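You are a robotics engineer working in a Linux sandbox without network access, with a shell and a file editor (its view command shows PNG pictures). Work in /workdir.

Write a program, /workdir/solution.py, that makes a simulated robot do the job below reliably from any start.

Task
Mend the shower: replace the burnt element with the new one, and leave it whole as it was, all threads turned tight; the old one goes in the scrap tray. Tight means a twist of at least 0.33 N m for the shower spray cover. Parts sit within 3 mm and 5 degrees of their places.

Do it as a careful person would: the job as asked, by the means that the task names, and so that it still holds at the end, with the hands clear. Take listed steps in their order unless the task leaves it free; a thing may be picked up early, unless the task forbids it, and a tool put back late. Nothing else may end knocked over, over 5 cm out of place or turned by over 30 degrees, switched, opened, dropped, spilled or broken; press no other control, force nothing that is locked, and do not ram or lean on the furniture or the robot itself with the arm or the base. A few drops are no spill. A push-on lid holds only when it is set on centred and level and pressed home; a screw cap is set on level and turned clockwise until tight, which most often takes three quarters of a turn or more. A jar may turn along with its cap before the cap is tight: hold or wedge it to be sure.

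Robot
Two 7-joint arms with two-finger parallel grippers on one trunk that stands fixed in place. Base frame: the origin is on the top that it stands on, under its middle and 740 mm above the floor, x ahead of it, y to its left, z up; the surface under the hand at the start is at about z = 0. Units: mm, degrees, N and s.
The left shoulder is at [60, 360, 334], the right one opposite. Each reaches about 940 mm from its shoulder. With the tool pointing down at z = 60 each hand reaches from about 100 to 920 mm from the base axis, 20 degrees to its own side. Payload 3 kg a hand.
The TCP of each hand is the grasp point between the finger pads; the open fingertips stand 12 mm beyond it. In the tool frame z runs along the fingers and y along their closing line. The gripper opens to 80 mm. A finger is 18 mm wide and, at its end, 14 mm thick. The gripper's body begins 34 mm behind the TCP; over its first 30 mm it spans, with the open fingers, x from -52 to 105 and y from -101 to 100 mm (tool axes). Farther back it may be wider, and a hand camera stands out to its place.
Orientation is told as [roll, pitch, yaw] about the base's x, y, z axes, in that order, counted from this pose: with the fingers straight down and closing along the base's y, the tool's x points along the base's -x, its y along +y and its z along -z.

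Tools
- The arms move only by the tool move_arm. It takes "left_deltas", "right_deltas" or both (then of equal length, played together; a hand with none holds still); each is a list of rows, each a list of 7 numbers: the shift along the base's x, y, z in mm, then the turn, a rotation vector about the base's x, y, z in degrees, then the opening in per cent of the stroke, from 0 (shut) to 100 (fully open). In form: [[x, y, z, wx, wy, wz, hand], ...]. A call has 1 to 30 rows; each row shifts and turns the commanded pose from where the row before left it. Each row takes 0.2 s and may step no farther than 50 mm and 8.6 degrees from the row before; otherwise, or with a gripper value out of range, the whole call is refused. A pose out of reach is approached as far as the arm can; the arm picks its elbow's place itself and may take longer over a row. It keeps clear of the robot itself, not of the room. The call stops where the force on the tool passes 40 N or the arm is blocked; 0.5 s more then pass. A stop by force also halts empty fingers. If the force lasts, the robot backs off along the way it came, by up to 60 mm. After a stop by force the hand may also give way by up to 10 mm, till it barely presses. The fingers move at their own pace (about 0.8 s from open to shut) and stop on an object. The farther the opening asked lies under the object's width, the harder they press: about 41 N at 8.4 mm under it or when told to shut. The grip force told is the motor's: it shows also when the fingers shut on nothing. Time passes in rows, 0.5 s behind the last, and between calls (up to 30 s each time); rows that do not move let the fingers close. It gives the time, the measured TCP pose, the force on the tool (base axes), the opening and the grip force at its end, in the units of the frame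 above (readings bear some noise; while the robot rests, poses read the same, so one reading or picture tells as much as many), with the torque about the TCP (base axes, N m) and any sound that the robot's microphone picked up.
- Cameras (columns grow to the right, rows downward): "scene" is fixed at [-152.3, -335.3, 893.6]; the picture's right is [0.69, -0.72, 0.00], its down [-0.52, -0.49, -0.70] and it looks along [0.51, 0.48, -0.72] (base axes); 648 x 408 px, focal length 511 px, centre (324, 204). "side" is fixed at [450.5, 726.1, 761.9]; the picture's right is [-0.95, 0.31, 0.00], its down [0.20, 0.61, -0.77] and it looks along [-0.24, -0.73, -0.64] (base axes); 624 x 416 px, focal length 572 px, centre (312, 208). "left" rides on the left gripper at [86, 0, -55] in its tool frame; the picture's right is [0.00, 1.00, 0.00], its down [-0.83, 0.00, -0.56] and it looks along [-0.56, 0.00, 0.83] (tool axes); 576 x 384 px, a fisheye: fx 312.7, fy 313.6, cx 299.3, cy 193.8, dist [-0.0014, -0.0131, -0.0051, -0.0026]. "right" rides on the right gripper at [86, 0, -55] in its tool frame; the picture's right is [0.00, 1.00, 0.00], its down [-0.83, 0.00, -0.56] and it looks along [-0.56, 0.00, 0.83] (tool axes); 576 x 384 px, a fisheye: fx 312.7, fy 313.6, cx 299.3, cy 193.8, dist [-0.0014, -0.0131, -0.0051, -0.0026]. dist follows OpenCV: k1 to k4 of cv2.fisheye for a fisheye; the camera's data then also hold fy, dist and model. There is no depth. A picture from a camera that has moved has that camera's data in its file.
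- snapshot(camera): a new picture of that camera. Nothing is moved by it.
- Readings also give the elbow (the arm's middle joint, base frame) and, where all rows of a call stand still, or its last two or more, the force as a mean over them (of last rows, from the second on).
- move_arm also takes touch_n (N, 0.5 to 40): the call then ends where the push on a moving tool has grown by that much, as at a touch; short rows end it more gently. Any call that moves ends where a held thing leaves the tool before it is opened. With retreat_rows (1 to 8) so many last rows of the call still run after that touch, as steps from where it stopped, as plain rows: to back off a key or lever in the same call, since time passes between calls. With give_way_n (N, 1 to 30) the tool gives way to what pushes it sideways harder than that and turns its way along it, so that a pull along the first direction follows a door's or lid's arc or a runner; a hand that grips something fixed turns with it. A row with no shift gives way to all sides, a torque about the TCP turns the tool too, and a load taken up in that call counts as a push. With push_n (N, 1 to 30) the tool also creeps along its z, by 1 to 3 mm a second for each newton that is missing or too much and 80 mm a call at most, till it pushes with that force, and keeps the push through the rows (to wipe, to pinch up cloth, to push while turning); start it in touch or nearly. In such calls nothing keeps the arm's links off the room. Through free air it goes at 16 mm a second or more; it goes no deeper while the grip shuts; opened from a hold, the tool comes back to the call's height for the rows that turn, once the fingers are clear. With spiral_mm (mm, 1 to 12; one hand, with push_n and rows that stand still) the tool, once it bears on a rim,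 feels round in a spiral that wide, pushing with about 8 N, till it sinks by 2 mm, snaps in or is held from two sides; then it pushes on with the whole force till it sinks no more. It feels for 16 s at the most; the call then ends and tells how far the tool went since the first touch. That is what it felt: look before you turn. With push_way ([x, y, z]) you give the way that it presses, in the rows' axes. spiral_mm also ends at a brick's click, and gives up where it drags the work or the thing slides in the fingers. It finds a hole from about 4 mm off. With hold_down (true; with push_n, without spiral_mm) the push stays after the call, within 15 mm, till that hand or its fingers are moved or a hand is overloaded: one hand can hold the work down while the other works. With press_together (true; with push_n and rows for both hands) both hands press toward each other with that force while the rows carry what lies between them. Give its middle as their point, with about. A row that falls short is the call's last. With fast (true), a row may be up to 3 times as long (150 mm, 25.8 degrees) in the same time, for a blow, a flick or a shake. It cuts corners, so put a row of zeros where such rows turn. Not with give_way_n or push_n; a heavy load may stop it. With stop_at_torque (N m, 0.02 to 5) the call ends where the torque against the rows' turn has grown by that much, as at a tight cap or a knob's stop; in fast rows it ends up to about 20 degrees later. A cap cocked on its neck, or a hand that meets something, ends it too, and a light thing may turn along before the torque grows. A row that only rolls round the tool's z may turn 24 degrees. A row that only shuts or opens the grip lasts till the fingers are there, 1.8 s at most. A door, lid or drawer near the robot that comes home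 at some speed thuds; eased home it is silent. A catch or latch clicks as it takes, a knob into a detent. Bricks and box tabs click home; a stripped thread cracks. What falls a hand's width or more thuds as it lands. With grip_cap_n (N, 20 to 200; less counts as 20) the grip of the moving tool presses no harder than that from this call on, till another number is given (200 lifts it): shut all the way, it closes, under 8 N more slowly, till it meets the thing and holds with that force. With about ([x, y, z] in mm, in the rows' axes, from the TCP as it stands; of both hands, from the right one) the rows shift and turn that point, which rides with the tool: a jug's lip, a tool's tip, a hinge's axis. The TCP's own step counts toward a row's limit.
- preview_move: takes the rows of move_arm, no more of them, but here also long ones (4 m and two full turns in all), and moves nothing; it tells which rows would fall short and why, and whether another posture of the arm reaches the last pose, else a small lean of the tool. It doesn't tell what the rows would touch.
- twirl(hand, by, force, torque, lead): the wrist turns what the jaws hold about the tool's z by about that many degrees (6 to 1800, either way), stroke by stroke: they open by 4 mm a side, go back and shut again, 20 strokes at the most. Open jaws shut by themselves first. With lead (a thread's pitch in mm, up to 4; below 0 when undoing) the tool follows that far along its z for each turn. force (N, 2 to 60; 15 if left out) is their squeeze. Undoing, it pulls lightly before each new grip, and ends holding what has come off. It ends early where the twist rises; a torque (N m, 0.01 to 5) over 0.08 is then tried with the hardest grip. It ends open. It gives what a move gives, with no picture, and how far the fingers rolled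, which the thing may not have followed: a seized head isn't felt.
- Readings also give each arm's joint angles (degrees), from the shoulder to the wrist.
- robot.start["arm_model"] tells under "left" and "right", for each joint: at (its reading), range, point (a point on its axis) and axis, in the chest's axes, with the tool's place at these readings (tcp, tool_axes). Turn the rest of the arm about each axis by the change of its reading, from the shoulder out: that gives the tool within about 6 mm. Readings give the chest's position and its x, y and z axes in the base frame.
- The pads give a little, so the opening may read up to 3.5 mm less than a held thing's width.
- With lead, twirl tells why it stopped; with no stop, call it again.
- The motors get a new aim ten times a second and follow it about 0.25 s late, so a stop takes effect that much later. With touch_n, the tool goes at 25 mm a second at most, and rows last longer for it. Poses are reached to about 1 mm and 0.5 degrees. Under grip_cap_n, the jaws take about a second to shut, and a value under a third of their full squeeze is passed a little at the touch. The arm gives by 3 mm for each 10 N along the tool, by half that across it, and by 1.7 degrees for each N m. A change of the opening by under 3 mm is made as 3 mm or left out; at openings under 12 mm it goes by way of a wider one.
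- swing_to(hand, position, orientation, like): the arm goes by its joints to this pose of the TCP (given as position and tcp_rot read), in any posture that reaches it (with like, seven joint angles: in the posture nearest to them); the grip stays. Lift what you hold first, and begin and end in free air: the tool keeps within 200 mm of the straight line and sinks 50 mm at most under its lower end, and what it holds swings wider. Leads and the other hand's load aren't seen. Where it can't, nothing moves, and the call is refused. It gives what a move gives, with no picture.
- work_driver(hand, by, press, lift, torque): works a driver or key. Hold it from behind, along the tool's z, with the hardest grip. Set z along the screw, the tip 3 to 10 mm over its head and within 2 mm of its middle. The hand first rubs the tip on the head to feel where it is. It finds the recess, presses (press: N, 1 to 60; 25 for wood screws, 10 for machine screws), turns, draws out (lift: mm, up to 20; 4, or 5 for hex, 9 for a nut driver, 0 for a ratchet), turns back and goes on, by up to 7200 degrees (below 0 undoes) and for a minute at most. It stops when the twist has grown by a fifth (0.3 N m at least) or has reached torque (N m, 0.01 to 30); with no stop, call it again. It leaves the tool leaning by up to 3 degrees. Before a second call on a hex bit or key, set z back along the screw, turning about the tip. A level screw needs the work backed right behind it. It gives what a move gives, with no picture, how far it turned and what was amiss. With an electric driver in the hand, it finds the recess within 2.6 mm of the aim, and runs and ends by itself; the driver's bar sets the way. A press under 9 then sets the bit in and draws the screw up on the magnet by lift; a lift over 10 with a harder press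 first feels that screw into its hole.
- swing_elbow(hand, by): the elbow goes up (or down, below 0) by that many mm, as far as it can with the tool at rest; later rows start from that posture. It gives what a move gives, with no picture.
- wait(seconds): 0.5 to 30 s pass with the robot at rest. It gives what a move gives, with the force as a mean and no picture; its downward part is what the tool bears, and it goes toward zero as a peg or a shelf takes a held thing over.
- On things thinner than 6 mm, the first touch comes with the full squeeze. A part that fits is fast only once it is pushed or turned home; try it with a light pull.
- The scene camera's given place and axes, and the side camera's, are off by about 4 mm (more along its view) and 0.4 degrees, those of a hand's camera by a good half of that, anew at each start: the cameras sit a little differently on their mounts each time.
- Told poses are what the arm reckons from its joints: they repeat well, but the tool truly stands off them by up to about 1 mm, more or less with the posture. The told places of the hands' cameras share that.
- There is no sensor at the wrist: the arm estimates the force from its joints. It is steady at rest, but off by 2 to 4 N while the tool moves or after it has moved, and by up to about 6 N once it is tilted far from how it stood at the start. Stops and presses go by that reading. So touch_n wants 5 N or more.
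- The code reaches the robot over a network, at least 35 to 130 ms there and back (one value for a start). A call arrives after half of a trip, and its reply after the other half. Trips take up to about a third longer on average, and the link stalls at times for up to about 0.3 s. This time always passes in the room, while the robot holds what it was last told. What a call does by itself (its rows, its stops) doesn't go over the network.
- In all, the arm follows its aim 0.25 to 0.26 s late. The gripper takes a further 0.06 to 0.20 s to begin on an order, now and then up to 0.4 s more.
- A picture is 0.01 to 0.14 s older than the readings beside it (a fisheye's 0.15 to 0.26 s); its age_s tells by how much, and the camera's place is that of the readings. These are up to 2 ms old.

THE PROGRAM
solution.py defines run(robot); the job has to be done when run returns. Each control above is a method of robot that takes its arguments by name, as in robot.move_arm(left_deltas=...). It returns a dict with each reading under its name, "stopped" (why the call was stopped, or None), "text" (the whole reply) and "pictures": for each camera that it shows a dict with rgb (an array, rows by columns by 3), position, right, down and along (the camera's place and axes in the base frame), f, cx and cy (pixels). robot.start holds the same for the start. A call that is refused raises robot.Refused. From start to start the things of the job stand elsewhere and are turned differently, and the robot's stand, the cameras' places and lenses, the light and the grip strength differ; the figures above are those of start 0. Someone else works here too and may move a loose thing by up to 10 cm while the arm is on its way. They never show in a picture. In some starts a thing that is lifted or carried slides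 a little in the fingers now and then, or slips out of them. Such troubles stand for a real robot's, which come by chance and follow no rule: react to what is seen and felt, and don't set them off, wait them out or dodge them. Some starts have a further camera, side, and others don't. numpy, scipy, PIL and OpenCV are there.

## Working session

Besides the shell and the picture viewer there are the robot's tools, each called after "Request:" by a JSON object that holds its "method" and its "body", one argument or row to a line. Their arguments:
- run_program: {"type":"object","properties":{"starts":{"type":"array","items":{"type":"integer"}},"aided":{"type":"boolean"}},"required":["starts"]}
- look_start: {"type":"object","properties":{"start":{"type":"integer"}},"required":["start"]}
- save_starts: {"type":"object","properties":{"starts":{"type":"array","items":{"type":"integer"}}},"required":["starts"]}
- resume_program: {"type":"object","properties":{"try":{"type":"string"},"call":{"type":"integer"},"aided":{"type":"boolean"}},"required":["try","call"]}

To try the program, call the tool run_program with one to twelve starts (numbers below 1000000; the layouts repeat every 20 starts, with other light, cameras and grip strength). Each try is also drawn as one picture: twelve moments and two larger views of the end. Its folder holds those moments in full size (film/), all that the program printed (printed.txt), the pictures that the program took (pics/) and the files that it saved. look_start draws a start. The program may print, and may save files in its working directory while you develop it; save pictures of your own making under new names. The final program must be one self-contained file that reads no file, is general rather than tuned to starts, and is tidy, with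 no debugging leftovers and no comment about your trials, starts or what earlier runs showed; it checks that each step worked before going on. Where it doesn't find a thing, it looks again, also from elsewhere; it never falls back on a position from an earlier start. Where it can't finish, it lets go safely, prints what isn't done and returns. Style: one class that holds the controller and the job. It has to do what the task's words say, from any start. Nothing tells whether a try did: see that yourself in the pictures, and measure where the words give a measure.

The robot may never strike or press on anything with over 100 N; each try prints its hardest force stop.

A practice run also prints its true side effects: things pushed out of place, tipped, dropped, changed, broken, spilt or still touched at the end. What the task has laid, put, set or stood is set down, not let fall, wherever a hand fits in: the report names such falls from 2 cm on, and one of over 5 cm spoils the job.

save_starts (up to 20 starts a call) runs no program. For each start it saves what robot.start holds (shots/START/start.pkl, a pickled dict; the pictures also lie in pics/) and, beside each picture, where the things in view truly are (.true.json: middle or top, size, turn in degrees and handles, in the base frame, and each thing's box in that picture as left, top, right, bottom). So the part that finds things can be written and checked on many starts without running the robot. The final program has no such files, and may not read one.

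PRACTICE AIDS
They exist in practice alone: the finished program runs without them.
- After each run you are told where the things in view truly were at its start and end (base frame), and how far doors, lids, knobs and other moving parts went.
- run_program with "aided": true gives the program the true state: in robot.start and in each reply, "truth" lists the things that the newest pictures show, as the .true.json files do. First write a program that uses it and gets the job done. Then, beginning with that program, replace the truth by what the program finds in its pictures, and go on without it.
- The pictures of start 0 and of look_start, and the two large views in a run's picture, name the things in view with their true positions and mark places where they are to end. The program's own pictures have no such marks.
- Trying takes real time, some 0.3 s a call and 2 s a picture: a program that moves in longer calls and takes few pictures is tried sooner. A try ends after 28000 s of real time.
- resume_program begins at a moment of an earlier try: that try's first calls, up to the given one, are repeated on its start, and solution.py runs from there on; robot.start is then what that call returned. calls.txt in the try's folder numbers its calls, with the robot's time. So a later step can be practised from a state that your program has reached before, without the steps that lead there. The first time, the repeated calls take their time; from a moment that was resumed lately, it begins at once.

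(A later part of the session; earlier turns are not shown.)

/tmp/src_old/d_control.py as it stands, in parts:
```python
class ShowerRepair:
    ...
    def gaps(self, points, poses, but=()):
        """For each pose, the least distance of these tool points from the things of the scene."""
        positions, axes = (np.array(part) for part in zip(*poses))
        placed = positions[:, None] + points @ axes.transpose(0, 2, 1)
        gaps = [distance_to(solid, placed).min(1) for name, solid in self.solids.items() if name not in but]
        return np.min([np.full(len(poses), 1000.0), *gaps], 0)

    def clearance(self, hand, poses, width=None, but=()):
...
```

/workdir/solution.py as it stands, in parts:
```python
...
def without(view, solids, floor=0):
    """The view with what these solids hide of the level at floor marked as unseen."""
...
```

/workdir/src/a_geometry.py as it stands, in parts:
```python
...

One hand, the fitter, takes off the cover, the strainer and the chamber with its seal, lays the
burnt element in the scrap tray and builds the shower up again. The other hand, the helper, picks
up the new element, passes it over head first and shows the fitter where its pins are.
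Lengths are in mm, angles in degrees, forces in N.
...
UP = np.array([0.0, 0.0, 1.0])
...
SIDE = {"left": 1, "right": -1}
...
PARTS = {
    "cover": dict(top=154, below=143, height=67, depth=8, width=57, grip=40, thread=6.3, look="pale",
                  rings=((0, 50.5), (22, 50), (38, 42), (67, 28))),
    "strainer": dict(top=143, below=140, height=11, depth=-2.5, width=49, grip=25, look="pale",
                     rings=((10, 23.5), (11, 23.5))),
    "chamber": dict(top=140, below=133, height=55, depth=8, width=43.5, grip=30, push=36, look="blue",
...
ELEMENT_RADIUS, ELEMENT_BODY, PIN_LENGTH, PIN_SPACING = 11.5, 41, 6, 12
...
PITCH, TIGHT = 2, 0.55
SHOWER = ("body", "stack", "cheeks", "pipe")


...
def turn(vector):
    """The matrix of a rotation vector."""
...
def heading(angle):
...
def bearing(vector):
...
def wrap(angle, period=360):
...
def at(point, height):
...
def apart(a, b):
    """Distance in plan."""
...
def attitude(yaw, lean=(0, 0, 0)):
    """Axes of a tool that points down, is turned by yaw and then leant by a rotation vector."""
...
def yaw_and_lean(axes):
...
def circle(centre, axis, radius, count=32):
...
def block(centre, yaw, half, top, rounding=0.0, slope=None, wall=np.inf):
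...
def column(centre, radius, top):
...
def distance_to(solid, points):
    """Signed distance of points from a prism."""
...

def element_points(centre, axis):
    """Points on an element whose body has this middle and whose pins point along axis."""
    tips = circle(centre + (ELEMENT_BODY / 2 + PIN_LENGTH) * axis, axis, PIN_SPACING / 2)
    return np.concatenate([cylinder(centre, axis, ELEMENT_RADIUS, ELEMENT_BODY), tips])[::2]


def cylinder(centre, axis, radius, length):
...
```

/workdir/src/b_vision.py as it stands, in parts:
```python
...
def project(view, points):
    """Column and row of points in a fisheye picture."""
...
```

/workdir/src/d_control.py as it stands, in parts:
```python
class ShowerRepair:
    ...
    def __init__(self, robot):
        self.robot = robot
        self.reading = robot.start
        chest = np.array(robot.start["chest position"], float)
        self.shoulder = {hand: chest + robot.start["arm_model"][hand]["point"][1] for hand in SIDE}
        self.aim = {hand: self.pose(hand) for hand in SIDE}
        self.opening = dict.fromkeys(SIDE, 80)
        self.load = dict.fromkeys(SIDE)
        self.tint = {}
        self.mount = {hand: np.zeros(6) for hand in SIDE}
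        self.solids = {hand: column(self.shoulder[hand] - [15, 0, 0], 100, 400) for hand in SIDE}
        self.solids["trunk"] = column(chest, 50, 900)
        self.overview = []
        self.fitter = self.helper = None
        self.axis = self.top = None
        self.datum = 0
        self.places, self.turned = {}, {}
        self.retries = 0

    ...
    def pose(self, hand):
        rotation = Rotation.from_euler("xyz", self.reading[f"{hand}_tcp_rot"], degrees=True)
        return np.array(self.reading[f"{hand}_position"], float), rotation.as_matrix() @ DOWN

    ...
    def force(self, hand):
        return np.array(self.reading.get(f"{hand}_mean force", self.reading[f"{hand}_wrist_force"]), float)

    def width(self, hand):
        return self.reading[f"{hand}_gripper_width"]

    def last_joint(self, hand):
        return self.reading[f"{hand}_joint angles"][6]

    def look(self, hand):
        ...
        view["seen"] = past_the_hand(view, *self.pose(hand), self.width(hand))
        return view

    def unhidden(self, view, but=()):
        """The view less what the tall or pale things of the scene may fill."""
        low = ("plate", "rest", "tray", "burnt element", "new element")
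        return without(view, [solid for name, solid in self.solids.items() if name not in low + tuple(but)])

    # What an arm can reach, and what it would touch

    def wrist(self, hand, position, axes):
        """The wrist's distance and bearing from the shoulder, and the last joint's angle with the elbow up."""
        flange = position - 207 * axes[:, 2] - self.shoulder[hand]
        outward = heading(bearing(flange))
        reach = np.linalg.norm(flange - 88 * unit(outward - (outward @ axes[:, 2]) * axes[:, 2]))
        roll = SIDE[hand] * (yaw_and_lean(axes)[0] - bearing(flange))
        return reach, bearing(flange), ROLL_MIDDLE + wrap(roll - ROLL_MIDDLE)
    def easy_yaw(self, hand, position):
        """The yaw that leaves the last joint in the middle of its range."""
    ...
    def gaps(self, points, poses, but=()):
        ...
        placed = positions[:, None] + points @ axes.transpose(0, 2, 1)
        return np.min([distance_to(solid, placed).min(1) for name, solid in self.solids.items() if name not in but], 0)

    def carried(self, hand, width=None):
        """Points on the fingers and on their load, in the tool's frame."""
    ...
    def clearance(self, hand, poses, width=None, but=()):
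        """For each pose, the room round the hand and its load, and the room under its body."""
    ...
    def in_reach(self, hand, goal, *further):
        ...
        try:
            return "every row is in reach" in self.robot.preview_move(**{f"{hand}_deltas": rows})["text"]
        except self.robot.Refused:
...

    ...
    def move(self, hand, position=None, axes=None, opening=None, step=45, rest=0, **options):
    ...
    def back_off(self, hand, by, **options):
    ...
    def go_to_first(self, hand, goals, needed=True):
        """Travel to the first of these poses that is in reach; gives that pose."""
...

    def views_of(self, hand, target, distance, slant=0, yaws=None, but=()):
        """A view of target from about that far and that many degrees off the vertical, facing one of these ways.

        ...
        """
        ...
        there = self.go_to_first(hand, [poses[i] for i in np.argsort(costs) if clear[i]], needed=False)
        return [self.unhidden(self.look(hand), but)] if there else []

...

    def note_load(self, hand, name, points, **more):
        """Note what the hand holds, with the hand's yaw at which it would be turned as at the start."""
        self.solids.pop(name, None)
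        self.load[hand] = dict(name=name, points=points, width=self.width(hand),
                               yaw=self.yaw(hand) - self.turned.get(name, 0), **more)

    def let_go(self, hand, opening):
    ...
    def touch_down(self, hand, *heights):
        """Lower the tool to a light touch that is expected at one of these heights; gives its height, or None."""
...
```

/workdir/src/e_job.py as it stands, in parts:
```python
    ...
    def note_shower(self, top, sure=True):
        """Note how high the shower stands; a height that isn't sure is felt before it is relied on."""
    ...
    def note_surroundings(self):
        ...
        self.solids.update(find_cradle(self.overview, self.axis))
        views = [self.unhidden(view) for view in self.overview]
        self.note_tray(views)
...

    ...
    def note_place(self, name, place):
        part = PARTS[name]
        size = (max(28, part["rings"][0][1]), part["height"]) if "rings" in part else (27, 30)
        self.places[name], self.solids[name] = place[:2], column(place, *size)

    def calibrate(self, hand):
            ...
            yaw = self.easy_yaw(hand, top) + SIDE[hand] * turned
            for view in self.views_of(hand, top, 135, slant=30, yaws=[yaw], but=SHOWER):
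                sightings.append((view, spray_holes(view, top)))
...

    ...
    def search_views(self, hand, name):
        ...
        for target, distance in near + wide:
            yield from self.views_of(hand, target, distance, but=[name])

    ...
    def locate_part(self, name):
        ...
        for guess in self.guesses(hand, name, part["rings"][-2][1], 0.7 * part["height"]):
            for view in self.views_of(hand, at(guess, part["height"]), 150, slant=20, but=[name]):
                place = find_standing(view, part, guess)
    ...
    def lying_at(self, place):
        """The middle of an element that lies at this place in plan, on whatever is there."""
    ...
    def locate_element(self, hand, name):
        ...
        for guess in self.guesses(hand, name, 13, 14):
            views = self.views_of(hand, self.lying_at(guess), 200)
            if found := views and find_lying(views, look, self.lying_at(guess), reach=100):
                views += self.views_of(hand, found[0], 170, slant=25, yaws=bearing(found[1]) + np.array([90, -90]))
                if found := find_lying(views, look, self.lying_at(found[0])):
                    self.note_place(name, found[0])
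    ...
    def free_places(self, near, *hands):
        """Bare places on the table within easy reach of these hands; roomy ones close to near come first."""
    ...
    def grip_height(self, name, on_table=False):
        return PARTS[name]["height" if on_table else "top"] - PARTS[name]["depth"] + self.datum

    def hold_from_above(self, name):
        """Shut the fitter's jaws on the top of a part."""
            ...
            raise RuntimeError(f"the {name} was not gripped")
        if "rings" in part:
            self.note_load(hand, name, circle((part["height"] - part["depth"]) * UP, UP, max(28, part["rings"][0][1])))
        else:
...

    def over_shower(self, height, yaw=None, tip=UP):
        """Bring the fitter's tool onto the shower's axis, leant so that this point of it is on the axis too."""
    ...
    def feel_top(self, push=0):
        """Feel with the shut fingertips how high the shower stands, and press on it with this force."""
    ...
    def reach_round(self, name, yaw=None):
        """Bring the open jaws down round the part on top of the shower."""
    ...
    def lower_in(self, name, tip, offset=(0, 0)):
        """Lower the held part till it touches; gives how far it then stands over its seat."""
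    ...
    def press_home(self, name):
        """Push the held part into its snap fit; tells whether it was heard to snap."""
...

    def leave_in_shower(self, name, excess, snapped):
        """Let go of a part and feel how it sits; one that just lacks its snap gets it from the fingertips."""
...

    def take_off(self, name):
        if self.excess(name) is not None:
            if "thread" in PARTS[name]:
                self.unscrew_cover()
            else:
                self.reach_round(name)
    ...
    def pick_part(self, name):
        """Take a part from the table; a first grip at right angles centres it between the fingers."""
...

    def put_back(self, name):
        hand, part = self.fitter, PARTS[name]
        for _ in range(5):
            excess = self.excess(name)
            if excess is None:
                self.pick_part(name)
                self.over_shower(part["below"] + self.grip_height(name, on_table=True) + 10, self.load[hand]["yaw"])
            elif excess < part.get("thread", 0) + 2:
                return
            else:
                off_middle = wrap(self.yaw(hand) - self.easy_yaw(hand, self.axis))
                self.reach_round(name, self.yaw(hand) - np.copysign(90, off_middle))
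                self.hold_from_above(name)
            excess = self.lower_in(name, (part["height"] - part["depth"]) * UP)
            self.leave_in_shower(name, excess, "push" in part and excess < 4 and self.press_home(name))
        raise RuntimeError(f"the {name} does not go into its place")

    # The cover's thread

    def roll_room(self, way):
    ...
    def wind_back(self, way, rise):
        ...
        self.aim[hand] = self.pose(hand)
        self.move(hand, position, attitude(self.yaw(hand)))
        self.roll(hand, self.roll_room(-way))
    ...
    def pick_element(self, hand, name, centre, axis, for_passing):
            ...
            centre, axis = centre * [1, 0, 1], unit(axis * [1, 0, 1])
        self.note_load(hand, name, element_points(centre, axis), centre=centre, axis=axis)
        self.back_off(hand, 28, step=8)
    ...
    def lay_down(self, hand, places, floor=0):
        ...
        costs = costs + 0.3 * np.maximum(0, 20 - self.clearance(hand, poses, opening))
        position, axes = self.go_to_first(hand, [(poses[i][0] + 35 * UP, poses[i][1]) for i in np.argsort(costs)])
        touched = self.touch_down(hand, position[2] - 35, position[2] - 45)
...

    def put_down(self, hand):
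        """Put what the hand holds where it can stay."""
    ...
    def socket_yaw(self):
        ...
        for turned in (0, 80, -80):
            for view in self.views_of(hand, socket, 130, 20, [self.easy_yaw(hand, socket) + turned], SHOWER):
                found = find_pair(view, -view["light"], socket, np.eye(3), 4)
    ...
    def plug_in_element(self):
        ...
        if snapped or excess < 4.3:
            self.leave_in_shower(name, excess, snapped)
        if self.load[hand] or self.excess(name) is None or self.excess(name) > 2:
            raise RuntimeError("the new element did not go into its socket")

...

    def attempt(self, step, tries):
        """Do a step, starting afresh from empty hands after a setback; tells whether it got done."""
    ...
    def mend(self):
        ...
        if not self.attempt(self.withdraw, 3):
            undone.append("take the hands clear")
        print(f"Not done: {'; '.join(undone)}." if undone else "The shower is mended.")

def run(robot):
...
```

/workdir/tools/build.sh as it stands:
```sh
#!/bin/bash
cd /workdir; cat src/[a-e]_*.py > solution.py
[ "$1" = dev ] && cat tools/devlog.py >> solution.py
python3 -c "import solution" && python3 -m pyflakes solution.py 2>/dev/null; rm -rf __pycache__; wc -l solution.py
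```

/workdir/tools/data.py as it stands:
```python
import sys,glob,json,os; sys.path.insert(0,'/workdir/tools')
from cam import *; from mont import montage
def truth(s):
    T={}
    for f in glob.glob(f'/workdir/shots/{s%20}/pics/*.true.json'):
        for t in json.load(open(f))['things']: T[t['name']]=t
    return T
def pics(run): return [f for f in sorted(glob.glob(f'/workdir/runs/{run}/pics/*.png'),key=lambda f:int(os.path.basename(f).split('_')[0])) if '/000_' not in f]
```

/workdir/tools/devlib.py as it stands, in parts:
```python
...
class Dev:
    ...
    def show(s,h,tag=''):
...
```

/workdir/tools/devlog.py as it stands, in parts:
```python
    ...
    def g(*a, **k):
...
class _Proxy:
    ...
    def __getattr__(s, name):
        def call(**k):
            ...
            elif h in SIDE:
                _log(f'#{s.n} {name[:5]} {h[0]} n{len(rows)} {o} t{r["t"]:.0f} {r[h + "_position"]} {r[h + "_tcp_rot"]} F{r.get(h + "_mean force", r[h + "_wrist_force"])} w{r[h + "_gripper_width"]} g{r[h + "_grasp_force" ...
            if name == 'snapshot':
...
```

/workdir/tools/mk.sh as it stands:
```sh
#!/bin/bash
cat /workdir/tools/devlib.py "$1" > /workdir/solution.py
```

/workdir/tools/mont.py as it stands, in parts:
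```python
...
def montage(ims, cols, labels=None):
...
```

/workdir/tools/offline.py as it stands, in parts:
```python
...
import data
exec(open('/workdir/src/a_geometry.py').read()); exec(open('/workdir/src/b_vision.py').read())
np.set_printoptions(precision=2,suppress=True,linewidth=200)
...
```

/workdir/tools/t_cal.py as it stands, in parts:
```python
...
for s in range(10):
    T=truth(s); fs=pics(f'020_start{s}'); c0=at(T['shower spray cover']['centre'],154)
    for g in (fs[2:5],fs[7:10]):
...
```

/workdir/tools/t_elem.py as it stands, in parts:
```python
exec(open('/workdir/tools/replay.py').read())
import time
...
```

```bash
cd /workdir; python3 - <<'E'
def sub(s, old, new, n=1):
    assert s.count(old) >= 1, old
    return s.replace(old, new) if n == 0 else s.replace(old, new, n)
p='/workdir/src/a_geometry.py'; s=open(p).read()
s=sub(s,'\nSHOWER = ("body", "stack", "cheeks", "pipe")','')
open(p,'w').write(s)
p='/workdir/src/d_control.py'; s=open(p).read()
s=sub(s,'yaws=None, but=()):','yaws=None):')
s=sub(s,'return [self.unhidden(self.look(hand), but)] if there else []','return [self.look(hand)] if there else []')
a=s.index('    def unhidden'); b=s.index('    # What an arm can reach')
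s=s[:a]+'''    def unhidden(self, views, but=None):
        """The views less what the tall or pale things of the scene may fill."""
        left_out = (but, "plate", "rest", "tray", "burnt element", "new element")
        return [without(view, [solid for name, solid in self.solids.items() if name not in left_out]) for view in views]

'''+s[b:]
s=sub(s,'''    def note_load(self, hand, name, points, **more):
        """Note what the hand holds, with the hand's yaw at which it would be turned as at the start."""
        self.solids.pop(name, None)
        self.load[hand] = dict(name=name, points=points, width=self.width(hand),
                               yaw=self.yaw(hand) - self.turned.get(name, 0), **more)
''','''    def note_load(self, hand, name, centre, axis):
        """Note how a part lies in the tool's frame, and the yaw at which it would be turned as at the start."""
        part = PARTS[name]
        points = cylinder(centre, axis, footprint(part), part["height"]) if "rings" in part else element_points(centre, axis)
        self.solids.pop(name, None)
        self.load[hand] = dict(name=name, centre=centre, axis=axis, points=points, width=self.width(hand),
                               yaw=self.yaw(hand) - self.turned.get(name, 0))
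''')
s+='''
    def set_down(self, hand, poses, opening):
        """At the first of these poses that is in reach, lower the load till it touches, and let go."""
        load = self.load[hand]
        above, axes = self.go_to_first(hand, [(position + 25 * UP, axes) for position, axes in poses])
        height = above[2] - 25
        touched = self.touch_down(hand, height, height - 8)
        place = self.pose(hand)[0] + axes @ load["centre"]
        if touched is None or touched > height + 15:
            self.solids[f"obstacle {len(self.solids)}"] = column(place, 30, 30)
            raise RuntimeError(f"the {load['name']} did not meet the place meant for it")
        self.let_go(hand, opening)
        self.note_place(load["name"], place)
        self.back_off(hand, 30, step=10)
'''
open(p,'w').write(s)
p='/workdir/src/a_geometry.py'; s=open(p).read()
s=sub(s,'''def element_points(''','''def footprint(part):
    """The radius that a part takes up in plan."""
    return max(28, part["rings"][0][1]) if "rings" in part else 27


def element_points(''')
open(p,'w').write(s)
p='/workdir/src/e_job.py'; s=open(p).read()
s=sub(s,'views = [self.unhidden(view) for view in self.overview]','views = self.unhidden(self.overview)')
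s=sub(s,'''        size = (max(28, part["rings"][0][1]), part["height"]) if "rings" in part else (27, 30)
        self.places[name], self.solids[name] = place[:2], column(place, *size)
''','''        self.places[name] = place[:2]
        self.solids[name] = column(place, footprint(part), part["height"] if "rings" in part else 30)
''')
s=sub(s,', yaws=[yaw], but=SHOWER):',', yaws=[yaw]):')
s=sub(s,'yield from self.views_of(hand, target, distance, but=[name])','yield from self.unhidden(self.views_of(hand, target, distance), name)')
s=sub(s,'for view in self.views_of(hand, at(guess, part["height"]), 150, slant=20, but=[name]):','for view in self.unhidden(self.views_of(hand, at(guess, part["height"]), 150, slant=20), name):')
s=sub(s,'views = self.views_of(hand, self.lying_at(guess), 200)','views = self.unhidden(self.views_of(hand, self.lying_at(guess), 200))')
s=sub(s,'''                views += self.views_of(hand, found[0], 170, slant=25, yaws=bearing(found[1]) + np.array([90, -90]))
''','''                sides = [bearing(found[1]) + 90, bearing(found[1]) - 90]
                views += self.unhidden(self.views_of(hand, found[0], 170, slant=25, yaws=sides))
''')
s=sub(s,'self.views_of(hand, socket, 130, 20, [self.easy_yaw(hand, socket) + turned], SHOWER)','self.views_of(hand, socket, 130, slant=20, yaws=[self.easy_yaw(hand, socket) + turned])')
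s=sub(s,'''        return PARTS[name]["height" if on_table else "top"] - PARTS[name]["depth"] + self.datum
''','''        part = PARTS[name]
        return (part["height"] if on_table else part["top"] + self.datum) - part["depth"]
''')
a=s.index('        if "rings" in part:\n            self.note_load'); b=s.index('    def over_shower')
s=s[:a]+'''        length = part["height"] if "rings" in part else ELEMENT_BODY
        self.note_load(hand, name, (length / 2 - part["depth"]) * UP, UP)

'''+s[b:]
a=s.index('    def leave_in_shower'); b=s.index('    def take_off')
s=s[:a]+'''    def leave_in_shower(self, name, excess):
        part = PARTS[name]
        self.note_shower(part["top"] + part.get("thread", 0) + excess, sure=False)
        self.let_go(self.fitter, part["width"] + 26)

    def sits(self, name, snapped=False):
        """Whether a part is in its place. If its snap wasn't heard, it is pressed with the fingertips first."""
        part, excess = PARTS[name], self.excess(name)
        if excess is not None and excess < 3.5 and "push" in part and not snapped:
            self.feel_top(part["push"])
            excess = self.excess(name)
        return excess is not None and excess < part.get("thread", 0) + 2

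    # The round parts

    def park(self, name):
        """Stand the held part on a free place of the table."""
        hand, height = self.fitter, self.grip_height(name, on_table=True)
        poses = [(at(place, height), attitude(self.easy_yaw(hand, place)))
                 for place in self.free_places(self.axis, hand)[:40]]
        self.set_down(hand, list(itertools.compress(poses, self.clearance(hand, poses, 80) > 15)), 80)

'''+s[b:]
a=s.index('    def put_back'); b=s.index('    # The cover\'s thread')
s=s[:a]+'''    def put_back(self, name):
        hand, part, snapped = self.fitter, PARTS[name], False
        length = self.grip_height(name, on_table=True)
        for _ in range(5):
            if self.sits(name, snapped):
                return
            if self.excess(name) is None:
                self.pick_part(name)
                self.over_shower(part["below"] + length + 10, self.load[hand]["yaw"])
            else:
                off_middle = wrap(self.yaw(hand) - self.easy_yaw(hand, self.axis))
                self.reach_round(name, self.yaw(hand) - np.copysign(90, off_middle))
                self.hold_from_above(name)
            excess = self.lower_in(name, length * UP)
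            snapped = "push" in part and excess < 4 and self.press_home(name)
            self.leave_in_shower(name, 0 if snapped else excess)
        raise RuntimeError(f"the {name} does not go into its place")

'''+s[b:]
s=sub(s,'self.move(hand, position, attitude(self.yaw(hand)))','self.move(hand, position, attitude(self.yaw(hand)), grip_cap_n=200)')
s=sub(s,'self.note_load(hand, name, element_points(centre, axis), centre=centre, axis=axis)','self.note_load(hand, name, centre, axis)')
a=s.index('        position, axes = self.go_to_first(hand, [(poses[i][0] + 35'); b=s.index('    def put_down')
s=s[:a]+'''        self.set_down(hand, [poses[i] for i in np.argsort(costs)], opening)

'''+s[b:]
s=sub(s,'''        if self.excess(name) is not None:
            if self.excess(name) < 2:
                return
''','''        if self.sits(name):
            return
        if self.excess(name) is not None:
''')
s=sub(s,'''            self.leave_in_shower(name, excess, snapped)
        if self.load[hand] or self.excess(name) is None or self.excess(name) > 2:
''','''            self.leave_in_shower(name, 0)
        if self.load[hand] or not self.sits(name, snapped):
''')
s=sub(s,'''    def attempt(self, step, tries):''','''    def let_down(self):
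        """The last resort: set each load down right where it is."""
        for hand in SIDE:
            if self.load[hand]:
                self.touch_down(hand, self.carried(hand)[:, 2].max())
                self.let_go(hand, 80)
                self.back_off(hand, 70, step=12)

    def attempt(self, step, tries):''')
s=sub(s,'''            undone.append("take the hands clear")
''','''            self.attempt(self.let_down, 1)
            undone.append("take the hands clear")
''')
open(p,'w').write(s)
E
cat > tools/mock.py <<'E'
"""A crude stand-in for the robot, to shake out slips of the pen: python3 tools/mock.py layout slip_rate seed"""
import sys, random, numpy as np, importlib.util
sys.path.insert(0,'/workdir/tools'); from data import truth
spec=importlib.util.spec_from_file_location('solution','/workdir/solution.py'); S=importlib.util.module_from_spec(spec); spec.loader.exec_module(S)
from scipy.spatial.transform import Rotation as Rot
L,RATE,SEED=int(sys.argv[1]),float(sys.argv[2]),int(sys.argv[3]); random.seed(SEED)
T=truth(L); P=S.PARTS; UP=S.UP; at=S.at
AX=np.array(T['shower spray cover']['centre'][:2],float); TRAY=np.array(T['scrap tray']['centre'][:2],float)
class Robot:
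    class Refused(Exception): pass
    def __init__(s):
        s.t=0; s.n=0; s.cmd={h:(np.array([640.,250*d,400]),S.attitude(0)) for h,d in S.SIDE.items()}; s.now=dict(s.cmd)
        s.w=dict.fromkeys(S.SIDE,80.); s.held=dict.fromkeys(S.SIDE); s.j={h:s.est(h) for h in S.SIDE}; s.F=dict.fromkeys(S.SIDE,0.)
        s.stack=['burnt element','chamber','strainer','cover']; s.rise=0; s.loose=0
        e=T['new element']; s.table={'new element':(at(e['centre'],11.5),S.heading(e['yaw']+90+180*(SEED%2)))}
        s.start=dict(s.reply(),**{'chest position':[0,0,334],'arm_model':{h:{'point':[None,np.array([60,360*d,0.])]} for h,d in S.SIDE.items()}})
    def est(s,h):
        p,R=s.cmd[h]; return S.SIDE[h]*(S.yaw_and_lean(R)[0]-S.bearing(p-207*R[:,2]-[60,360*S.SIDE[h],0]))
    def top(s): return (P[s.stack[-1]]['top']+s.rise*(s.stack[-1]=='cover')+s.loose) if s.stack else 92
    def reply(s,**k):
        r=dict(t=s.t,stopped=None,text='',heard=None); r.update(k)
        for h,(p,R) in s.now.items():
            r.update({h+'_position':p.round(1).tolist(),h+'_tcp_rot':Rot.from_matrix(R@S.DOWN).as_euler('xyz',degrees=True).round(1).tolist(),h+'_wrist_force':[0,0,s.F[h]],h+'_gripper_width':s.w[h],h+'_grasp_force':0,h+'_joint angles':[0]*6+[s.j[h]]})
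        return r
    def preview_move(s,**k): return dict(text='every row is in reach')
    def snapshot(s,camera):
        p,R=s.now[camera]; s.t+=.3; M=np.array([[0,1,0],[-0.8284,0,-0.5602],[-0.5602,0,0.8284]])@R.T
        return dict(pictures={camera:dict(rgb=np.full((384,576,3),99,np.uint8),position=p+R@S.CAMERA,right=M[0],down=M[1],along=M[2],f=312,fy=312,cx=299,cy=193,dist=[0,0,0,0])})
    def twirl(s,hand,**k): s.rise=0; s.t+=25; s.held[hand]=None; s.w[hand]=70; return s.reply(stopped='the twist rose to the torque asked for')
    def release(s,h,drop=False):
        name=s.held[h]; s.held[h]=None; p,R=s.now[h]
        if name in s.stack or name in s.held.values(): return
        if S.apart(p,AX)<5 and name!='burnt element': s.stack.append(name); s.rise=6.3; s.loose=1.4*('push' in P[name] and not s.snapped)
        else:
            c=p+R@s.rel[0]; a=R@s.rel[1]
            if S.apart(c,AX)<110: c=c+[130,0,0]
            s.table[name]=(at(c,11.5),S.heading(S.bearing(a)))
    def move_arm(s,touch_n=None,grip_cap_n=None,stop_at_torque=None,**k):
        (key,rows),=k.items(); h=key[:-7]; heard=None; s.t+=.6; s.n+=1; assert 1<=len(rows)<=30
        for r in rows:
            w=np.array(r[3:6]); p,R=s.cmd[h]; assert all(type(v) is float for v in r),r
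            if np.linalg.norm(r[:3])>50 or np.linalg.norm(w)>(24 if np.linalg.norm(np.cross(w,R[:,2]))<.5 else 8.6) or not 0<=r[6]<=100: print('ROW',r); raise SystemExit
            s.t+=.2; before=s.est(h); p,R=s.cmd[h]=(p+r[:3],S.turn(w)@R); s.j[h]+=S.wrap(s.est(h)-before)
            if not -209<s.j[h]<119 and abs(R[2,2])>.9: print('J7',h,round(s.j[h]),p.round())
            name=s.held[h]; near=S.apart(p,AX)<5; low,high=-99,9999
            if name in s.stack:
                if name=='cover': s.rise=min(6.3,s.rise+w[2]/180)
                if name=='cover' and s.rise<6: low=high=s.z0+(s.rise-s.r0)
                elif p[2]>s.z0+8: s.stack.pop(); s.loose=0; s.snapped=False
            elif name and near: low=P[name]['top']-P[name]['depth']+P[name].get('thread',0)+1.4*('push' in P[name] and not s.snapped)
            elif name: low=P[name]['height']-P[name]['depth'] if 'rings' in P[name] else 4*(S.apart(p,TRAY)<50)-(S.element_points(*s.rel)@R[2]).min()
            elif near and s.w[h]<10: low=s.top()+12
            q=at(p,np.clip(p[2],low,high)); s.F[h]=3.3*(q[2]-p[2]); s.now[h]=(q,R)
            if near and s.F[h]>22:
                if name and 'push' in P[name] and not s.snapped: s.snapped=True; heard='snap'
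                elif not name and s.loose: s.loose=0; heard='snap'
            if s.F[h]>(touch_n or 40): s.cmd[h]=s.now[h]; s.F[h]=0; return s.reply(stopped='touch')
            want=r[6]*.8
            if name and want>s.w[h]+1: s.release(h); name=None
            elif name and name not in s.stack and q[2]>low+3 and random.random()<RATE: print('   (slip)',name,q.round()); s.release(h); s.w[h]=0; s.cmd[h]=s.now[h]; return s.reply(stopped='left the tool')
            if not name:
                got=None
                if want<5 and s.w[h]>25:
                    o=[x for x in S.SIDE if x!=h][0]
                    if near and s.stack and q[2]-12<s.top(): got=s.stack[-1]; s.z0=q[2]; s.r0=s.rise; s.rel=(12.5*UP,UP)
                    elif s.held[o] and np.linalg.norm(s.now[o][0]-q)<40: got=s.held[o]; s.rel=(12.5*UP,UP)
                    for n,(c,a) in list(s.table.items()):
                        if S.apart(c,q)<16 and q[2]<70: got=n; s.rel=(R.T@(c-q),R.T@a) if 'rings' not in P[n] else (0*UP,UP); del s.table[n]
                s.held[h]=got; s.snapped=False
                s.w[h]=want if not got else 46 if 'element' in got and abs(s.rel[1][1])>.8 else P[got]['width']
        return s.reply(heard=heard)
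R=Robot()
S.past_the_hand=lambda *a:None; S.without=lambda v,*a:v
S.find_shower=lambda v:AX.copy(); S.find_leaflet=lambda v:S.block((AX[0]+335,48),0,(100,230),270,slope=2.0)
S.find_cradle=lambda v,a:dict(plate=S.block(a,0,(64,86),15),cheeks=S.block(a,0,(42,72),67),pipe=S.block(a+[70,0],0,(36,11),68))
S.find_board=lambda v,name,*a:(TRAY,0) if name=='red' else (AX+[-31,-176],0)
S.loose_things=lambda v,look,*a,**k:[at(c,14) for n,(c,_) in R.table.items() if P[n]['look']==look]
S.spray_holes=lambda v,t:t; S.fit_mount=lambda *a:(np.zeros(6),AX.copy(),0)
S.find_standing=lambda v,part,near:next((c[:2] for n,(c,_) in R.table.items() if P[n] is part and S.apart(c,near)<15),None)
S.find_lying=lambda v,look,near,reach=20:next(((c,a) for n,(c,a) in R.table.items() if 'element' in n and P[n]['look']==look and S.apart(c,near)<reach),None)
S.find_pair=lambda *a:(np.array([.3,.8]),80.)
S.in_any=lambda v,name,g:((g[...,0]>0)&(g[...,0]<AX[0]+230)&(abs(g[...,1])<560))*1.
S.in_all=lambda v,name,g:(np.linalg.norm(g[...,:2]-R.table.get('burnt element',(np.zeros(3),))[0][:2],axis=-1)<12)*1.
S.run(R); print('layout',L,'t',round(R.t),'calls',R.n,R.stack,R.rise,{n:c[:2].round().tolist() for n,(c,_) in R.table.items()},'tray',TRAY)
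E
tools/build.sh; time python3 tools/mock.py 1 0 0
```

```text
1457 solution.py
Setback: zero-size array to reduction operation minimum which has no identity
Setback: zero-size array to reduction operation minimum which has no identity
Setback: zero-size array to reduction operation minimum which has no identity
Setback: zero-size array to reduction operation minimum which has no identity
Setback: zero-size array to reduction operation minimum which has no identity
Setback: zero-size array to reduction operation minimum which has no identity
Setback: zero-size array to reduction operation minimum which has no identity
Setback: zero-size array to reduction operation minimum which has no identity
Setback: zero-size array to reduction operation minimum which has no identity
Not done: find the shower; take off the cover; take off the strainer; take off the chamber with its seal; lay the burnt element in the scrap tray; plug in the new element; put back the chamber with its seal; put back the strainer; screw on the cover; take the hands clear.
layout 1 t 8 calls 8 ['burnt element', 'chamber', 'strainer', 'cover'] 0 {'new element': [304.0, -244.0]} tray [260. 185.]
real	0m0.516s
user	0m0.654s
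sys	0m0.060s
```

```bash
cd /workdir; python3 - <<'E'
p='/workdir/src/d_control.py'; s=open(p).read()
s=s.replace('''        return np.min([distance_to(solid, placed).min(1) for name, solid in self.solids.items() if name not in but], 0)
''','''        gaps = [distance_to(solid, placed).min(1) for name, solid in self.solids.items() if name not in but]
        return np.min([np.full(len(poses), np.inf), *gaps], 0)
''')
open(p,'w').write(s)
E
sed -i 's/^S.run(R)/import traceback; S.ValueError=type("Never",(Exception,),{})\nS.run(R)/' tools/mock.py
tools/build.sh; time python3 tools/mock.py 1 0 0
```

```text
1458 solution.py
The shower is mended.
layout 1 t 518 calls 330 ['new element', 'chamber', 'strainer', 'cover'] 0 {'burnt element': [260.0, 185.0]} tray [260. 185.]
real	0m5.158s
user	0m5.199s
sys	0m0.160s
```

```bash
cd /workdir; for l in $(seq 0 19); do for s in 0 1; do echo "$l $s"; done; done | xargs -P2 -L1 sh -c 'python3 tools/mock.py $0 0 $1 2>&1 | tail -8 | cut -c1-150 | sed "s/^/[$0 $1] /"' | sed "s/\['new element', 'chamber', 'strainer', 'cover'\]/OK/" | grep -v "is mended" | cut -c1-110
```

```text
[0 0] Traceback (most recent call last):
[0 0]   File "/workdir/tools/mock.py", line 8, in <module>
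[0 0]     AX=np.array(T['shower spray cover']['centre'][:2],float); TRAY=np.array(T['scrap tray']['centre'][:2
[0 0]                                                                             ~^^^^^^^^^^^^^^
[0 0] KeyError: 'scrap tray'
[0 1] Traceback (most recent call last):
[0 1]   File "/workdir/tools/mock.py", line 8, in <module>
[0 1]     AX=np.array(T['shower spray cover']['centre'][:2],float); TRAY=np.array(T['scrap tray']['centre'][:2
[0 1]                                                                             ~^^^^^^^^^^^^^^
[0 1] KeyError: 'scrap tray'
[1 0] layout 1 t 518 calls 330 OK 0 {'burnt element': [260.0, 185.0]} tray [260. 185.]
[2 0] Traceback (most recent call last):
[2 0]   File "/workdir/tools/mock.py", line 8, in <module>
[2 0]     AX=np.array(T['shower spray cover']['centre'][:2],float); TRAY=np.array(T['scrap tray']['centre'][:2
[2 0]                                                                             ~^^^^^^^^^^^^^^
[2 0] KeyError: 'scrap tray'
[2 1] Traceback (most recent call last):
[2 1]   File "/workdir/tools/mock.py", line 8, in <module>
[2 1]     AX=np.array(T['shower spray cover']['centre'][:2],float); TRAY=np.array(T['scrap tray']['centre'][:2
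[2 1]                                                                             ~^^^^^^^^^^^^^^
[2 1] KeyError: 'scrap tray'
[1 1] layout 1 t 549 calls 351 OK 0 {'burnt element': [260.0, 185.0]} tray [260. 185.]
[3 0] Setback: the right hand can't get where it is needed
[3 0] Setback: the right hand can't get where it is needed
[3 0] Setback: the right hand can't get where it is needed
[3 0] Setback: the right hand can't get where it is needed
[3 0] Setback: the right hand can't get where it is needed
[3 0] Setback: the right hand can't get where it is needed
[3 0] Not done: take off the chamber with its seal; lay the burnt element in the scrap tray; plug in the new e
[3 0] layout 3 t 200 calls 112 ['burnt element', 'chamber'] 6.3 {'new element': [175.0, -62.0], 'cover': [400.
[4 0] Traceback (most recent call last):
[4 0]   File "/workdir/tools/mock.py", line 8, in <module>
[4 0]     AX=np.array(T['shower spray cover']['centre'][:2],float); TRAY=np.array(T['scrap tray']['centre'][:2
[4 0]                                                                             ~^^^^^^^^^^^^^^
[4 0] KeyError: 'scrap tray'
[4 1] Traceback (most recent call last):
[4 1]   File "/workdir/tools/mock.py", line 8, in <module>
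[4 1]     AX=np.array(T['shower spray cover']['centre'][:2],float); TRAY=np.array(T['scrap tray']['centre'][:2
[4 1]                                                                             ~^^^^^^^^^^^^^^
[4 1] KeyError: 'scrap tray'
[5 0] Traceback (most recent call last):
[5 0]   File "/workdir/tools/mock.py", line 8, in <module>
[5 0]     AX=np.array(T['shower spray cover']['centre'][:2],float); TRAY=np.array(T['scrap tray']['centre'][:2
[5 0]                                                                             ~^^^^^^^^^^^^^^
[5 0] KeyError: 'scrap tray'
[3 1] Setback: the right hand can't get where it is needed
[3 1] Setback: the right hand can't get where it is needed
[3 1] Setback: the right hand can't get where it is needed
[3 1] Setback: the right hand can't get where it is needed
[3 1] Setback: the right hand can't get where it is needed
[3 1] Setback: the right hand can't get where it is needed
[3 1] Not done: take off the chamber with its seal; lay the burnt element in the scrap tray; plug in the new e
[3 1] layout 3 t 200 calls 112 ['burnt element', 'chamber'] 6.3 {'new element': [175.0, -62.0], 'cover': [400.
[5 1] Traceback (most recent call last):
[5 1]   File "/workdir/tools/mock.py", line 8, in <module>
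[5 1]     AX=np.array(T['shower spray cover']['centre'][:2],float); TRAY=np.array(T['scrap tray']['centre'][:2
[5 1]                                                                             ~^^^^^^^^^^^^^^
[5 1] KeyError: 'scrap tray'
[6 0] Traceback (most recent call last):
[6 0]   File "/workdir/tools/mock.py", line 8, in <module>
[6 0]     AX=np.array(T['shower spray cover']['centre'][:2],float); TRAY=np.array(T['scrap tray']['centre'][:2
[6 0]                                                                             ~^^^^^^^^^^^^^^
[6 0] KeyError: 'scrap tray'
[6 1] Traceback (most recent call last):
[6 1]   File "/workdir/tools/mock.py", line 8, in <module>
[6 1]     AX=np.array(T['shower spray cover']['centre'][:2],float); TRAY=np.array(T['scrap tray']['centre'][:2
[6 1]                                                                             ~^^^^^^^^^^^^^^
[6 1] KeyError: 'scrap tray'
[7 0] Traceback (most recent call last):
[7 0]   File "/workdir/tools/mock.py", line 8, in <module>
[7 0]     AX=np.array(T['shower spray cover']['centre'][:2],float); TRAY=np.array(T['scrap tray']['centre'][:2
[7 0]                                                                             ~^^^^^^^^^^^^^^
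[7 0] KeyError: 'scrap tray'
[7 1] Traceback (most recent call last):
[7 1]   File "/workdir/tools/mock.py", line 8, in <module>
[7 1]     AX=np.array(T['shower spray cover']['centre'][:2],float); TRAY=np.array(T['scrap tray']['centre'][:2
[7 1]                                                                             ~^^^^^^^^^^^^^^
[7 1] KeyError: 'scrap tray'
[8 0] layout 8 t 520 calls 335 OK 0 {'burnt element': [260.0, 185.0]} tray [260. 185.]
[8 1] layout 8 t 520 calls 335 OK 0 {'burnt element': [260.0, 185.0]} tray [260. 185.]
[9 1] layout 9 t 521 calls 335 OK 0 {'burnt element': [260.0, 185.0]} tray [260. 185.]
[10 0] Traceback (most recent call last):
[10 0]   File "/workdir/tools/mock.py", line 8, in <module>
[10 0]     AX=np.array(T['shower spray cover']['centre'][:2],float); TRAY=np.array(T['scrap tray']['centre'][:
[10 0]                                                                             ~^^^^^^^^^^^^^^
[10 0] KeyError: 'scrap tray'
[10 1] Traceback (most recent call last):
[10 1]   File "/workdir/tools/mock.py", line 8, in <module>
[10 1]     AX=np.array(T['shower spray cover']['centre'][:2],float); TRAY=np.array(T['scrap tray']['centre'][:
[10 1]                                                                             ~^^^^^^^^^^^^^^
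[10 1] KeyError: 'scrap tray'
[11 0] Traceback (most recent call last):
[11 0]   File "/workdir/tools/mock.py", line 8, in <module>
[11 0]     AX=np.array(T['shower spray cover']['centre'][:2],float); TRAY=np.array(T['scrap tray']['centre'][:
[11 0]                                                                             ~^^^^^^^^^^^^^^
[11 0] KeyError: 'scrap tray'
[11 1] Traceback (most recent call last):
[11 1]   File "/workdir/tools/mock.py", line 8, in <module>
[11 1]     AX=np.array(T['shower spray cover']['centre'][:2],float); TRAY=np.array(T['scrap tray']['centre'][:
[11 1]                                                                             ~^^^^^^^^^^^^^^
[11 1] KeyError: 'scrap tray'
[9 0] layout 9 t 555 calls 354 OK 0 {'burnt element': [260.0, 185.0]} tray [260. 185.]
[12 0] Traceback (most recent call last):
[12 0]   File "/workdir/tools/mock.py", line 8, in <module>
[12 0]     AX=np.array(T['shower spray cover']['centre'][:2],float); TRAY=np.array(T['scrap tray']['centre'][:
[12 0]                                                                             ~^^^^^^^^^^^^^^
[12 0] KeyError: 'scrap tray'
[12 1] Traceback (most recent call last):
[12 1]   File "/workdir/tools/mock.py", line 8, in <module>
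[12 1]     AX=np.array(T['shower spray cover']['centre'][:2],float); TRAY=np.array(T['scrap tray']['centre'][:
[12 1]                                                                             ~^^^^^^^^^^^^^^
[12 1] KeyError: 'scrap tray'
[13 0] Traceback (most recent call last):
[13 0]   File "/workdir/tools/mock.py", line 8, in <module>
[13 0]     AX=np.array(T['shower spray cover']['centre'][:2],float); TRAY=np.array(T['scrap tray']['centre'][:
[13 0]                                                                             ~^^^^^^^^^^^^^^
[13 0] KeyError: 'scrap tray'
[13 1] Traceback (most recent call last):
[13 1]   File "/workdir/tools/mock.py", line 8, in <module>
[13 1]     AX=np.array(T['shower spray cover']['centre'][:2],float); TRAY=np.array(T['scrap tray']['centre'][:
[13 1]                                                                             ~^^^^^^^^^^^^^^
[13 1] KeyError: 'scrap tray'
[14 0] Traceback (most recent call last):
[14 0]   File "/workdir/tools/mock.py", line 8, in <module>
[14 0]     AX=np.array(T['shower spray cover']['centre'][:2],float); TRAY=np.array(T['scrap tray']['centre'][:
[14 0]                                                                             ~^^^^^^^^^^^^^^
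[14 0] KeyError: 'scrap tray'
[14 1] Traceback (most recent call last):
[14 1]   File "/workdir/tools/mock.py", line 8, in <module>
[14 1]     AX=np.array(T['shower spray cover']['centre'][:2],float); TRAY=np.array(T['scrap tray']['centre'][:
[14 1]                                                                             ~^^^^^^^^^^^^^^
[14 1] KeyError: 'scrap tray'
[15 0] layout 15 t 549 calls 353 OK 0 {'burnt element': [260.0, 135.0]} tray [260. 135.]
[15 1] layout 15 t 546 calls 353 OK 0 {'burnt element': [260.0, 135.0]} tray [260. 135.]
[16 0] Traceback (most recent call last):
[16 0]   File "/workdir/tools/mock.py", line 8, in <module>
[16 0]     AX=np.array(T['shower spray cover']['centre'][:2],float); TRAY=np.array(T['scrap tray']['centre'][:
[16 0]                                                                             ~^^^^^^^^^^^^^^
[16 0] KeyError: 'scrap tray'
[16 1] Traceback (most recent call last):
[16 1]   File "/workdir/tools/mock.py", line 8, in <module>
[16 1]     AX=np.array(T['shower spray cover']['centre'][:2],float); TRAY=np.array(T['scrap tray']['centre'][:
[16 1]                                                                             ~^^^^^^^^^^^^^^
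[16 1] KeyError: 'scrap tray'
[17 0] Setback: the new element could not be picked up
[17 0] Setback: the new element could not be picked up
[17 0] Setback: the new element could not be picked up
[17 0] Setback: the new element could not be picked up
[17 0] Setback: the new element could not be picked up
[17 0] Setback: the new element could not be picked up
[17 0] Not done: plug in the new element; put back the chamber with its seal; put back the strainer; screw on 
[17 0] layout 17 t 470 calls 227 [] 6.3 {'new element': [350.0, -152.0], 'cover': [360.0, 180.0], 'strainer': 
[17 1] Setback: the new element could not be picked up
[17 1] Setback: the new element could not be picked up
[17 1] Setback: the new element could not be picked up
[17 1] Setback: the new element could not be picked up
[17 1] Setback: the new element could not be picked up
[17 1] Setback: the new element could not be picked up
[17 1] Not done: plug in the new element; put back the chamber with its seal; put back the strainer; screw on 
[17 1] layout 17 t 470 calls 227 [] 6.3 {'new element': [350.0, -152.0], 'cover': [360.0, 180.0], 'strainer': 
[18 0] Setback: the new element could not be picked up
[18 0] Setback: the new element could not be picked up
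[18 0] Setback: the new element could not be picked up
[18 0] Setback: the new element could not be picked up
[18 0] Setback: the new element could not be picked up
[18 0] Setback: the new element could not be picked up
[18 0] Not done: plug in the new element; put back the chamber with its seal; put back the strainer; screw on 
[18 0] layout 18 t 453 calls 222 [] 6.3 {'new element': [261.0, -58.0], 'cover': [400.0, -260.0], 'strainer': 
[19 0] Traceback (most recent call last):
[19 0]   File "/workdir/tools/mock.py", line 8, in <module>
[19 0]     AX=np.array(T['shower spray cover']['centre'][:2],float); TRAY=np.array(T['scrap tray']['centre'][:
[19 0]                                                                             ~^^^^^^^^^^^^^^
[19 0] KeyError: 'scrap tray'
[18 1] Setback: the new element could not be picked up
[18 1] Setback: the new element could not be picked up
[18 1] Setback: the new element could not be picked up
[18 1] Setback: the new element could not be picked up
[18 1] Setback: the new element could not be picked up
[18 1] Setback: the new element could not be picked up
[18 1] Not done: plug in the new element; put back the chamber with its seal; put back the strainer; screw on 
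[18 1] layout 18 t 453 calls 222 [] 6.3 {'new element': [261.0, -58.0], 'cover': [400.0, -260.0], 'strainer': 
[19 1] Traceback (most recent call last):
[19 1]   File "/workdir/tools/mock.py", line 8, in <module>
[19 1]     AX=np.array(T['shower spray cover']['centre'][:2],float); TRAY=np.array(T['scrap tray']['centre'][:
[19 1]                                                                             ~^^^^^^^^^^^^^^
[19 1] KeyError: 'scrap tray'
```

```bash
cd /workdir; sed -i "s/TRAY=np.array(T\['scrap tray'\]\['centre'\]\[:2\],float)/TRAY=AX+[-15,185]/" tools/mock.py; sed -n 1,25p tools/cam.py; ls shots/17/pics shots/18/pics; python3 - <<'E'
import sys; sys.path.insert(0,'tools')
from data import *
for l in range(20):
    T=truth(l); e=T['new element']; c=T['shower spray cover']['centre']
    print(l, e['centre'], 'yaw',round(e['yaw']),'tilt',e['tilt'], 'rel',[round(e['centre'][i]-c[i]) for i in (0,1)], 'shower',c[:2])
E
```

```text
import numpy as np, cv2, json, os
def load(png):
    j=json.load(open(png[:-4]+'.json')); j=j.get('camera',j) if isinstance(j.get('camera',None),dict) else j
    j['rgb']=cv2.imread(png)[:,:,::-1].copy(); return j
def project(c,P):
    P=np.asarray(P,float); A=np.array([c['right'],c['down'],c['along']],float)
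    q=(P-np.array(c['position']))@A.T
    r=np.hypot(q[...,0],q[...,1])+1e-9
    if c.get('dist') is None: return np.stack([c['cx']+c['f']*q[...,0]/q[...,2],c['cy']+c['f']*q[...,1]/q[...,2]],-1)
    t=np.arctan2(r,q[...,2]); k=c['dist']; t2=t*t
    d=t*(1+t2*(k[0]+t2*(k[1]+t2*(k[2]+t2*k[3]))))/r
    return np.stack([c['cx']+c['f']*d*q[...,0],c['cy']+c['fy']*d*q[...,1]],-1)
def ortho(c,o,u,v,ur,vr,s=2.0,grid=20):
    """picture resampled on the plane o+a*u+b*v, a in ur (columns), b in vr (rows, upward), s px a mm"""
    a=np.arange(ur[0],ur[1],1/s); b=np.arange(vr[1],vr[0],-1/s)
    P=np.array(o,float)+a[None,:,None]*np.array(u,float)+b[:,None,None]*np.array(v,float)
    m=project(c,P).astype(np.float32)
    im=cv2.remap(c['rgb'][:,:,::-1].copy(),m[...,0],m[...,1],cv2.INTER_CUBIC)
    if grid:
        ov=im.copy()
        for x in range(int(np.ceil(ur[0]/grid))*grid,int(ur[1]),grid):
            X=int(round((x-ur[0])*s)); cv2.line(ov,(X,0),(X,im.shape[0]),(0,255,255) if x else (0,0,255),1)
        for y in range(int(np.ceil(vr[0]/grid))*grid,int(vr[1]),grid):
            Y=int(round((vr[1]-y)*s)); cv2.line(ov,(0,Y),(im.shape[1],Y),(0,255,255) if y else (0,0,255),1)
        im=cv2.addWeighted(im,.7,ov,.3,0)
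shots/17/pics:
000_left.json
000_left.png
000_left.true.json
000_right.json
000_right.png
000_right.true.json
000_scene.json
000_scene.png
000_scene.true.json
000_side.json
000_side.png
000_side.true.json

shots/18/pics:
000_left.json
000_left.png
000_left.true.json
000_right.json
000_right.png
000_right.true.json
000_scene.json
000_scene.png
000_scene.true.json
000_side.json
000_side.png
000_side.true.json
0 [339.0, -185.0, 12.0] yaw 160 tilt 90 rel [64, -185] shower [275.0, 0.0]
1 [304.0, -244.0, 12.0] yaw -52 tilt 90 rel [29, -244] shower [275.0, 0.0]
2 [202.0, -95.0, 12.0] yaw 136 tilt 90 rel [-73, -95] shower [275.0, 0.0]
3 [175.0, -62.0, 12.0] yaw 70 tilt 90 rel [-100, -162] shower [275.0, 100.0]
4 [297.0, -151.0, 12.0] yaw -77 tilt 90 rel [72, -101] shower [225.0, -50.0]
5 [279.0, 14.0, 11.0] yaw 90 tilt 90 rel [4, 114] shower [275.0, -100.0]
6 [227.0, -141.0, 19.0] yaw -117 tilt 112 rel [-48, -241] shower [275.0, 100.0]
7 [242.0, 114.0, 11.0] yaw 90 tilt 90 rel [-33, 114] shower [275.0, 0.0]
8 [170.0, -152.0, 12.0] yaw -88 tilt 90 rel [-105, -152] shower [275.0, 0.0]
9 [166.0, -98.0, 12.0] yaw 158 tilt 90 rel [-109, -98] shower [275.0, 0.0]
10 [239.0, -138.0, 12.0] yaw -59 tilt 90 rel [14, -188] shower [225.0, 50.0]
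11 [337.0, -190.0, 12.0] yaw 106 tilt 90 rel [62, -190] shower [275.0, 0.0]
12 [56.0, -147.0, 12.0] yaw -57 tilt 90 rel [-119, -147] shower [175.0, 0.0]
13 [348.0, -38.0, 12.0] yaw 109 tilt 90 rel [73, -138] shower [275.0, 100.0]
14 [128.0, -46.0, 12.0] yaw 137 tilt 90 rel [-97, 4] shower [225.0, -50.0]
15 [169.0, -82.0, 12.0] yaw 48 tilt 90 rel [-106, -32] shower [275.0, -50.0]
16 [306.0, -141.0, 12.0] yaw 10 tilt 90 rel [31, -141] shower [275.0, 0.0]
17 [350.0, -152.0, 21.0] yaw 48 tilt 119 rel [75, 48] shower [275.0, -200.0]
18 [261.0, -58.0, 11.0] yaw -78 tilt 90 rel [-14, -108] shower [275.0, 50.0]
19 [164.0, -174.0, 12.0] yaw 169 tilt 90 rel [-111, -174] shower [275.0, 0.0]
```

```bash
cd /workdir; python3 - <<'E'
import sys; sys.path.insert(0,'tools')
from data import *
ims=[];labs=[]
for l in (17,18,2,14,12,10,5,16):
    e=np.array(truth(l)['new element']['centre'],float)
    for cam in ('scene','side'):
        f=f'shots/{l}/pics/000_{cam}.png'
        if not os.path.exists(f): continue
        c=load(f); u,v=project(c,e).astype(int); im=cv2.copyMakeBorder(c['rgb'][...,::-1],60,60,60,60,cv2.BORDER_CONSTANT)
        crop=cv2.resize(im[v+10:v+110,u+10:u+110],None,fx=2.8,fy=2.8,interpolation=cv2.INTER_CUBIC); cv2.circle(crop,(140,140),30,(0,255,255),1)
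        ims.append(crop); labs.append(f'{l} {cam}')
cv2.imwrite('v/show.png',montage(ims,5,labs))
E
```

```text
(no output)
```

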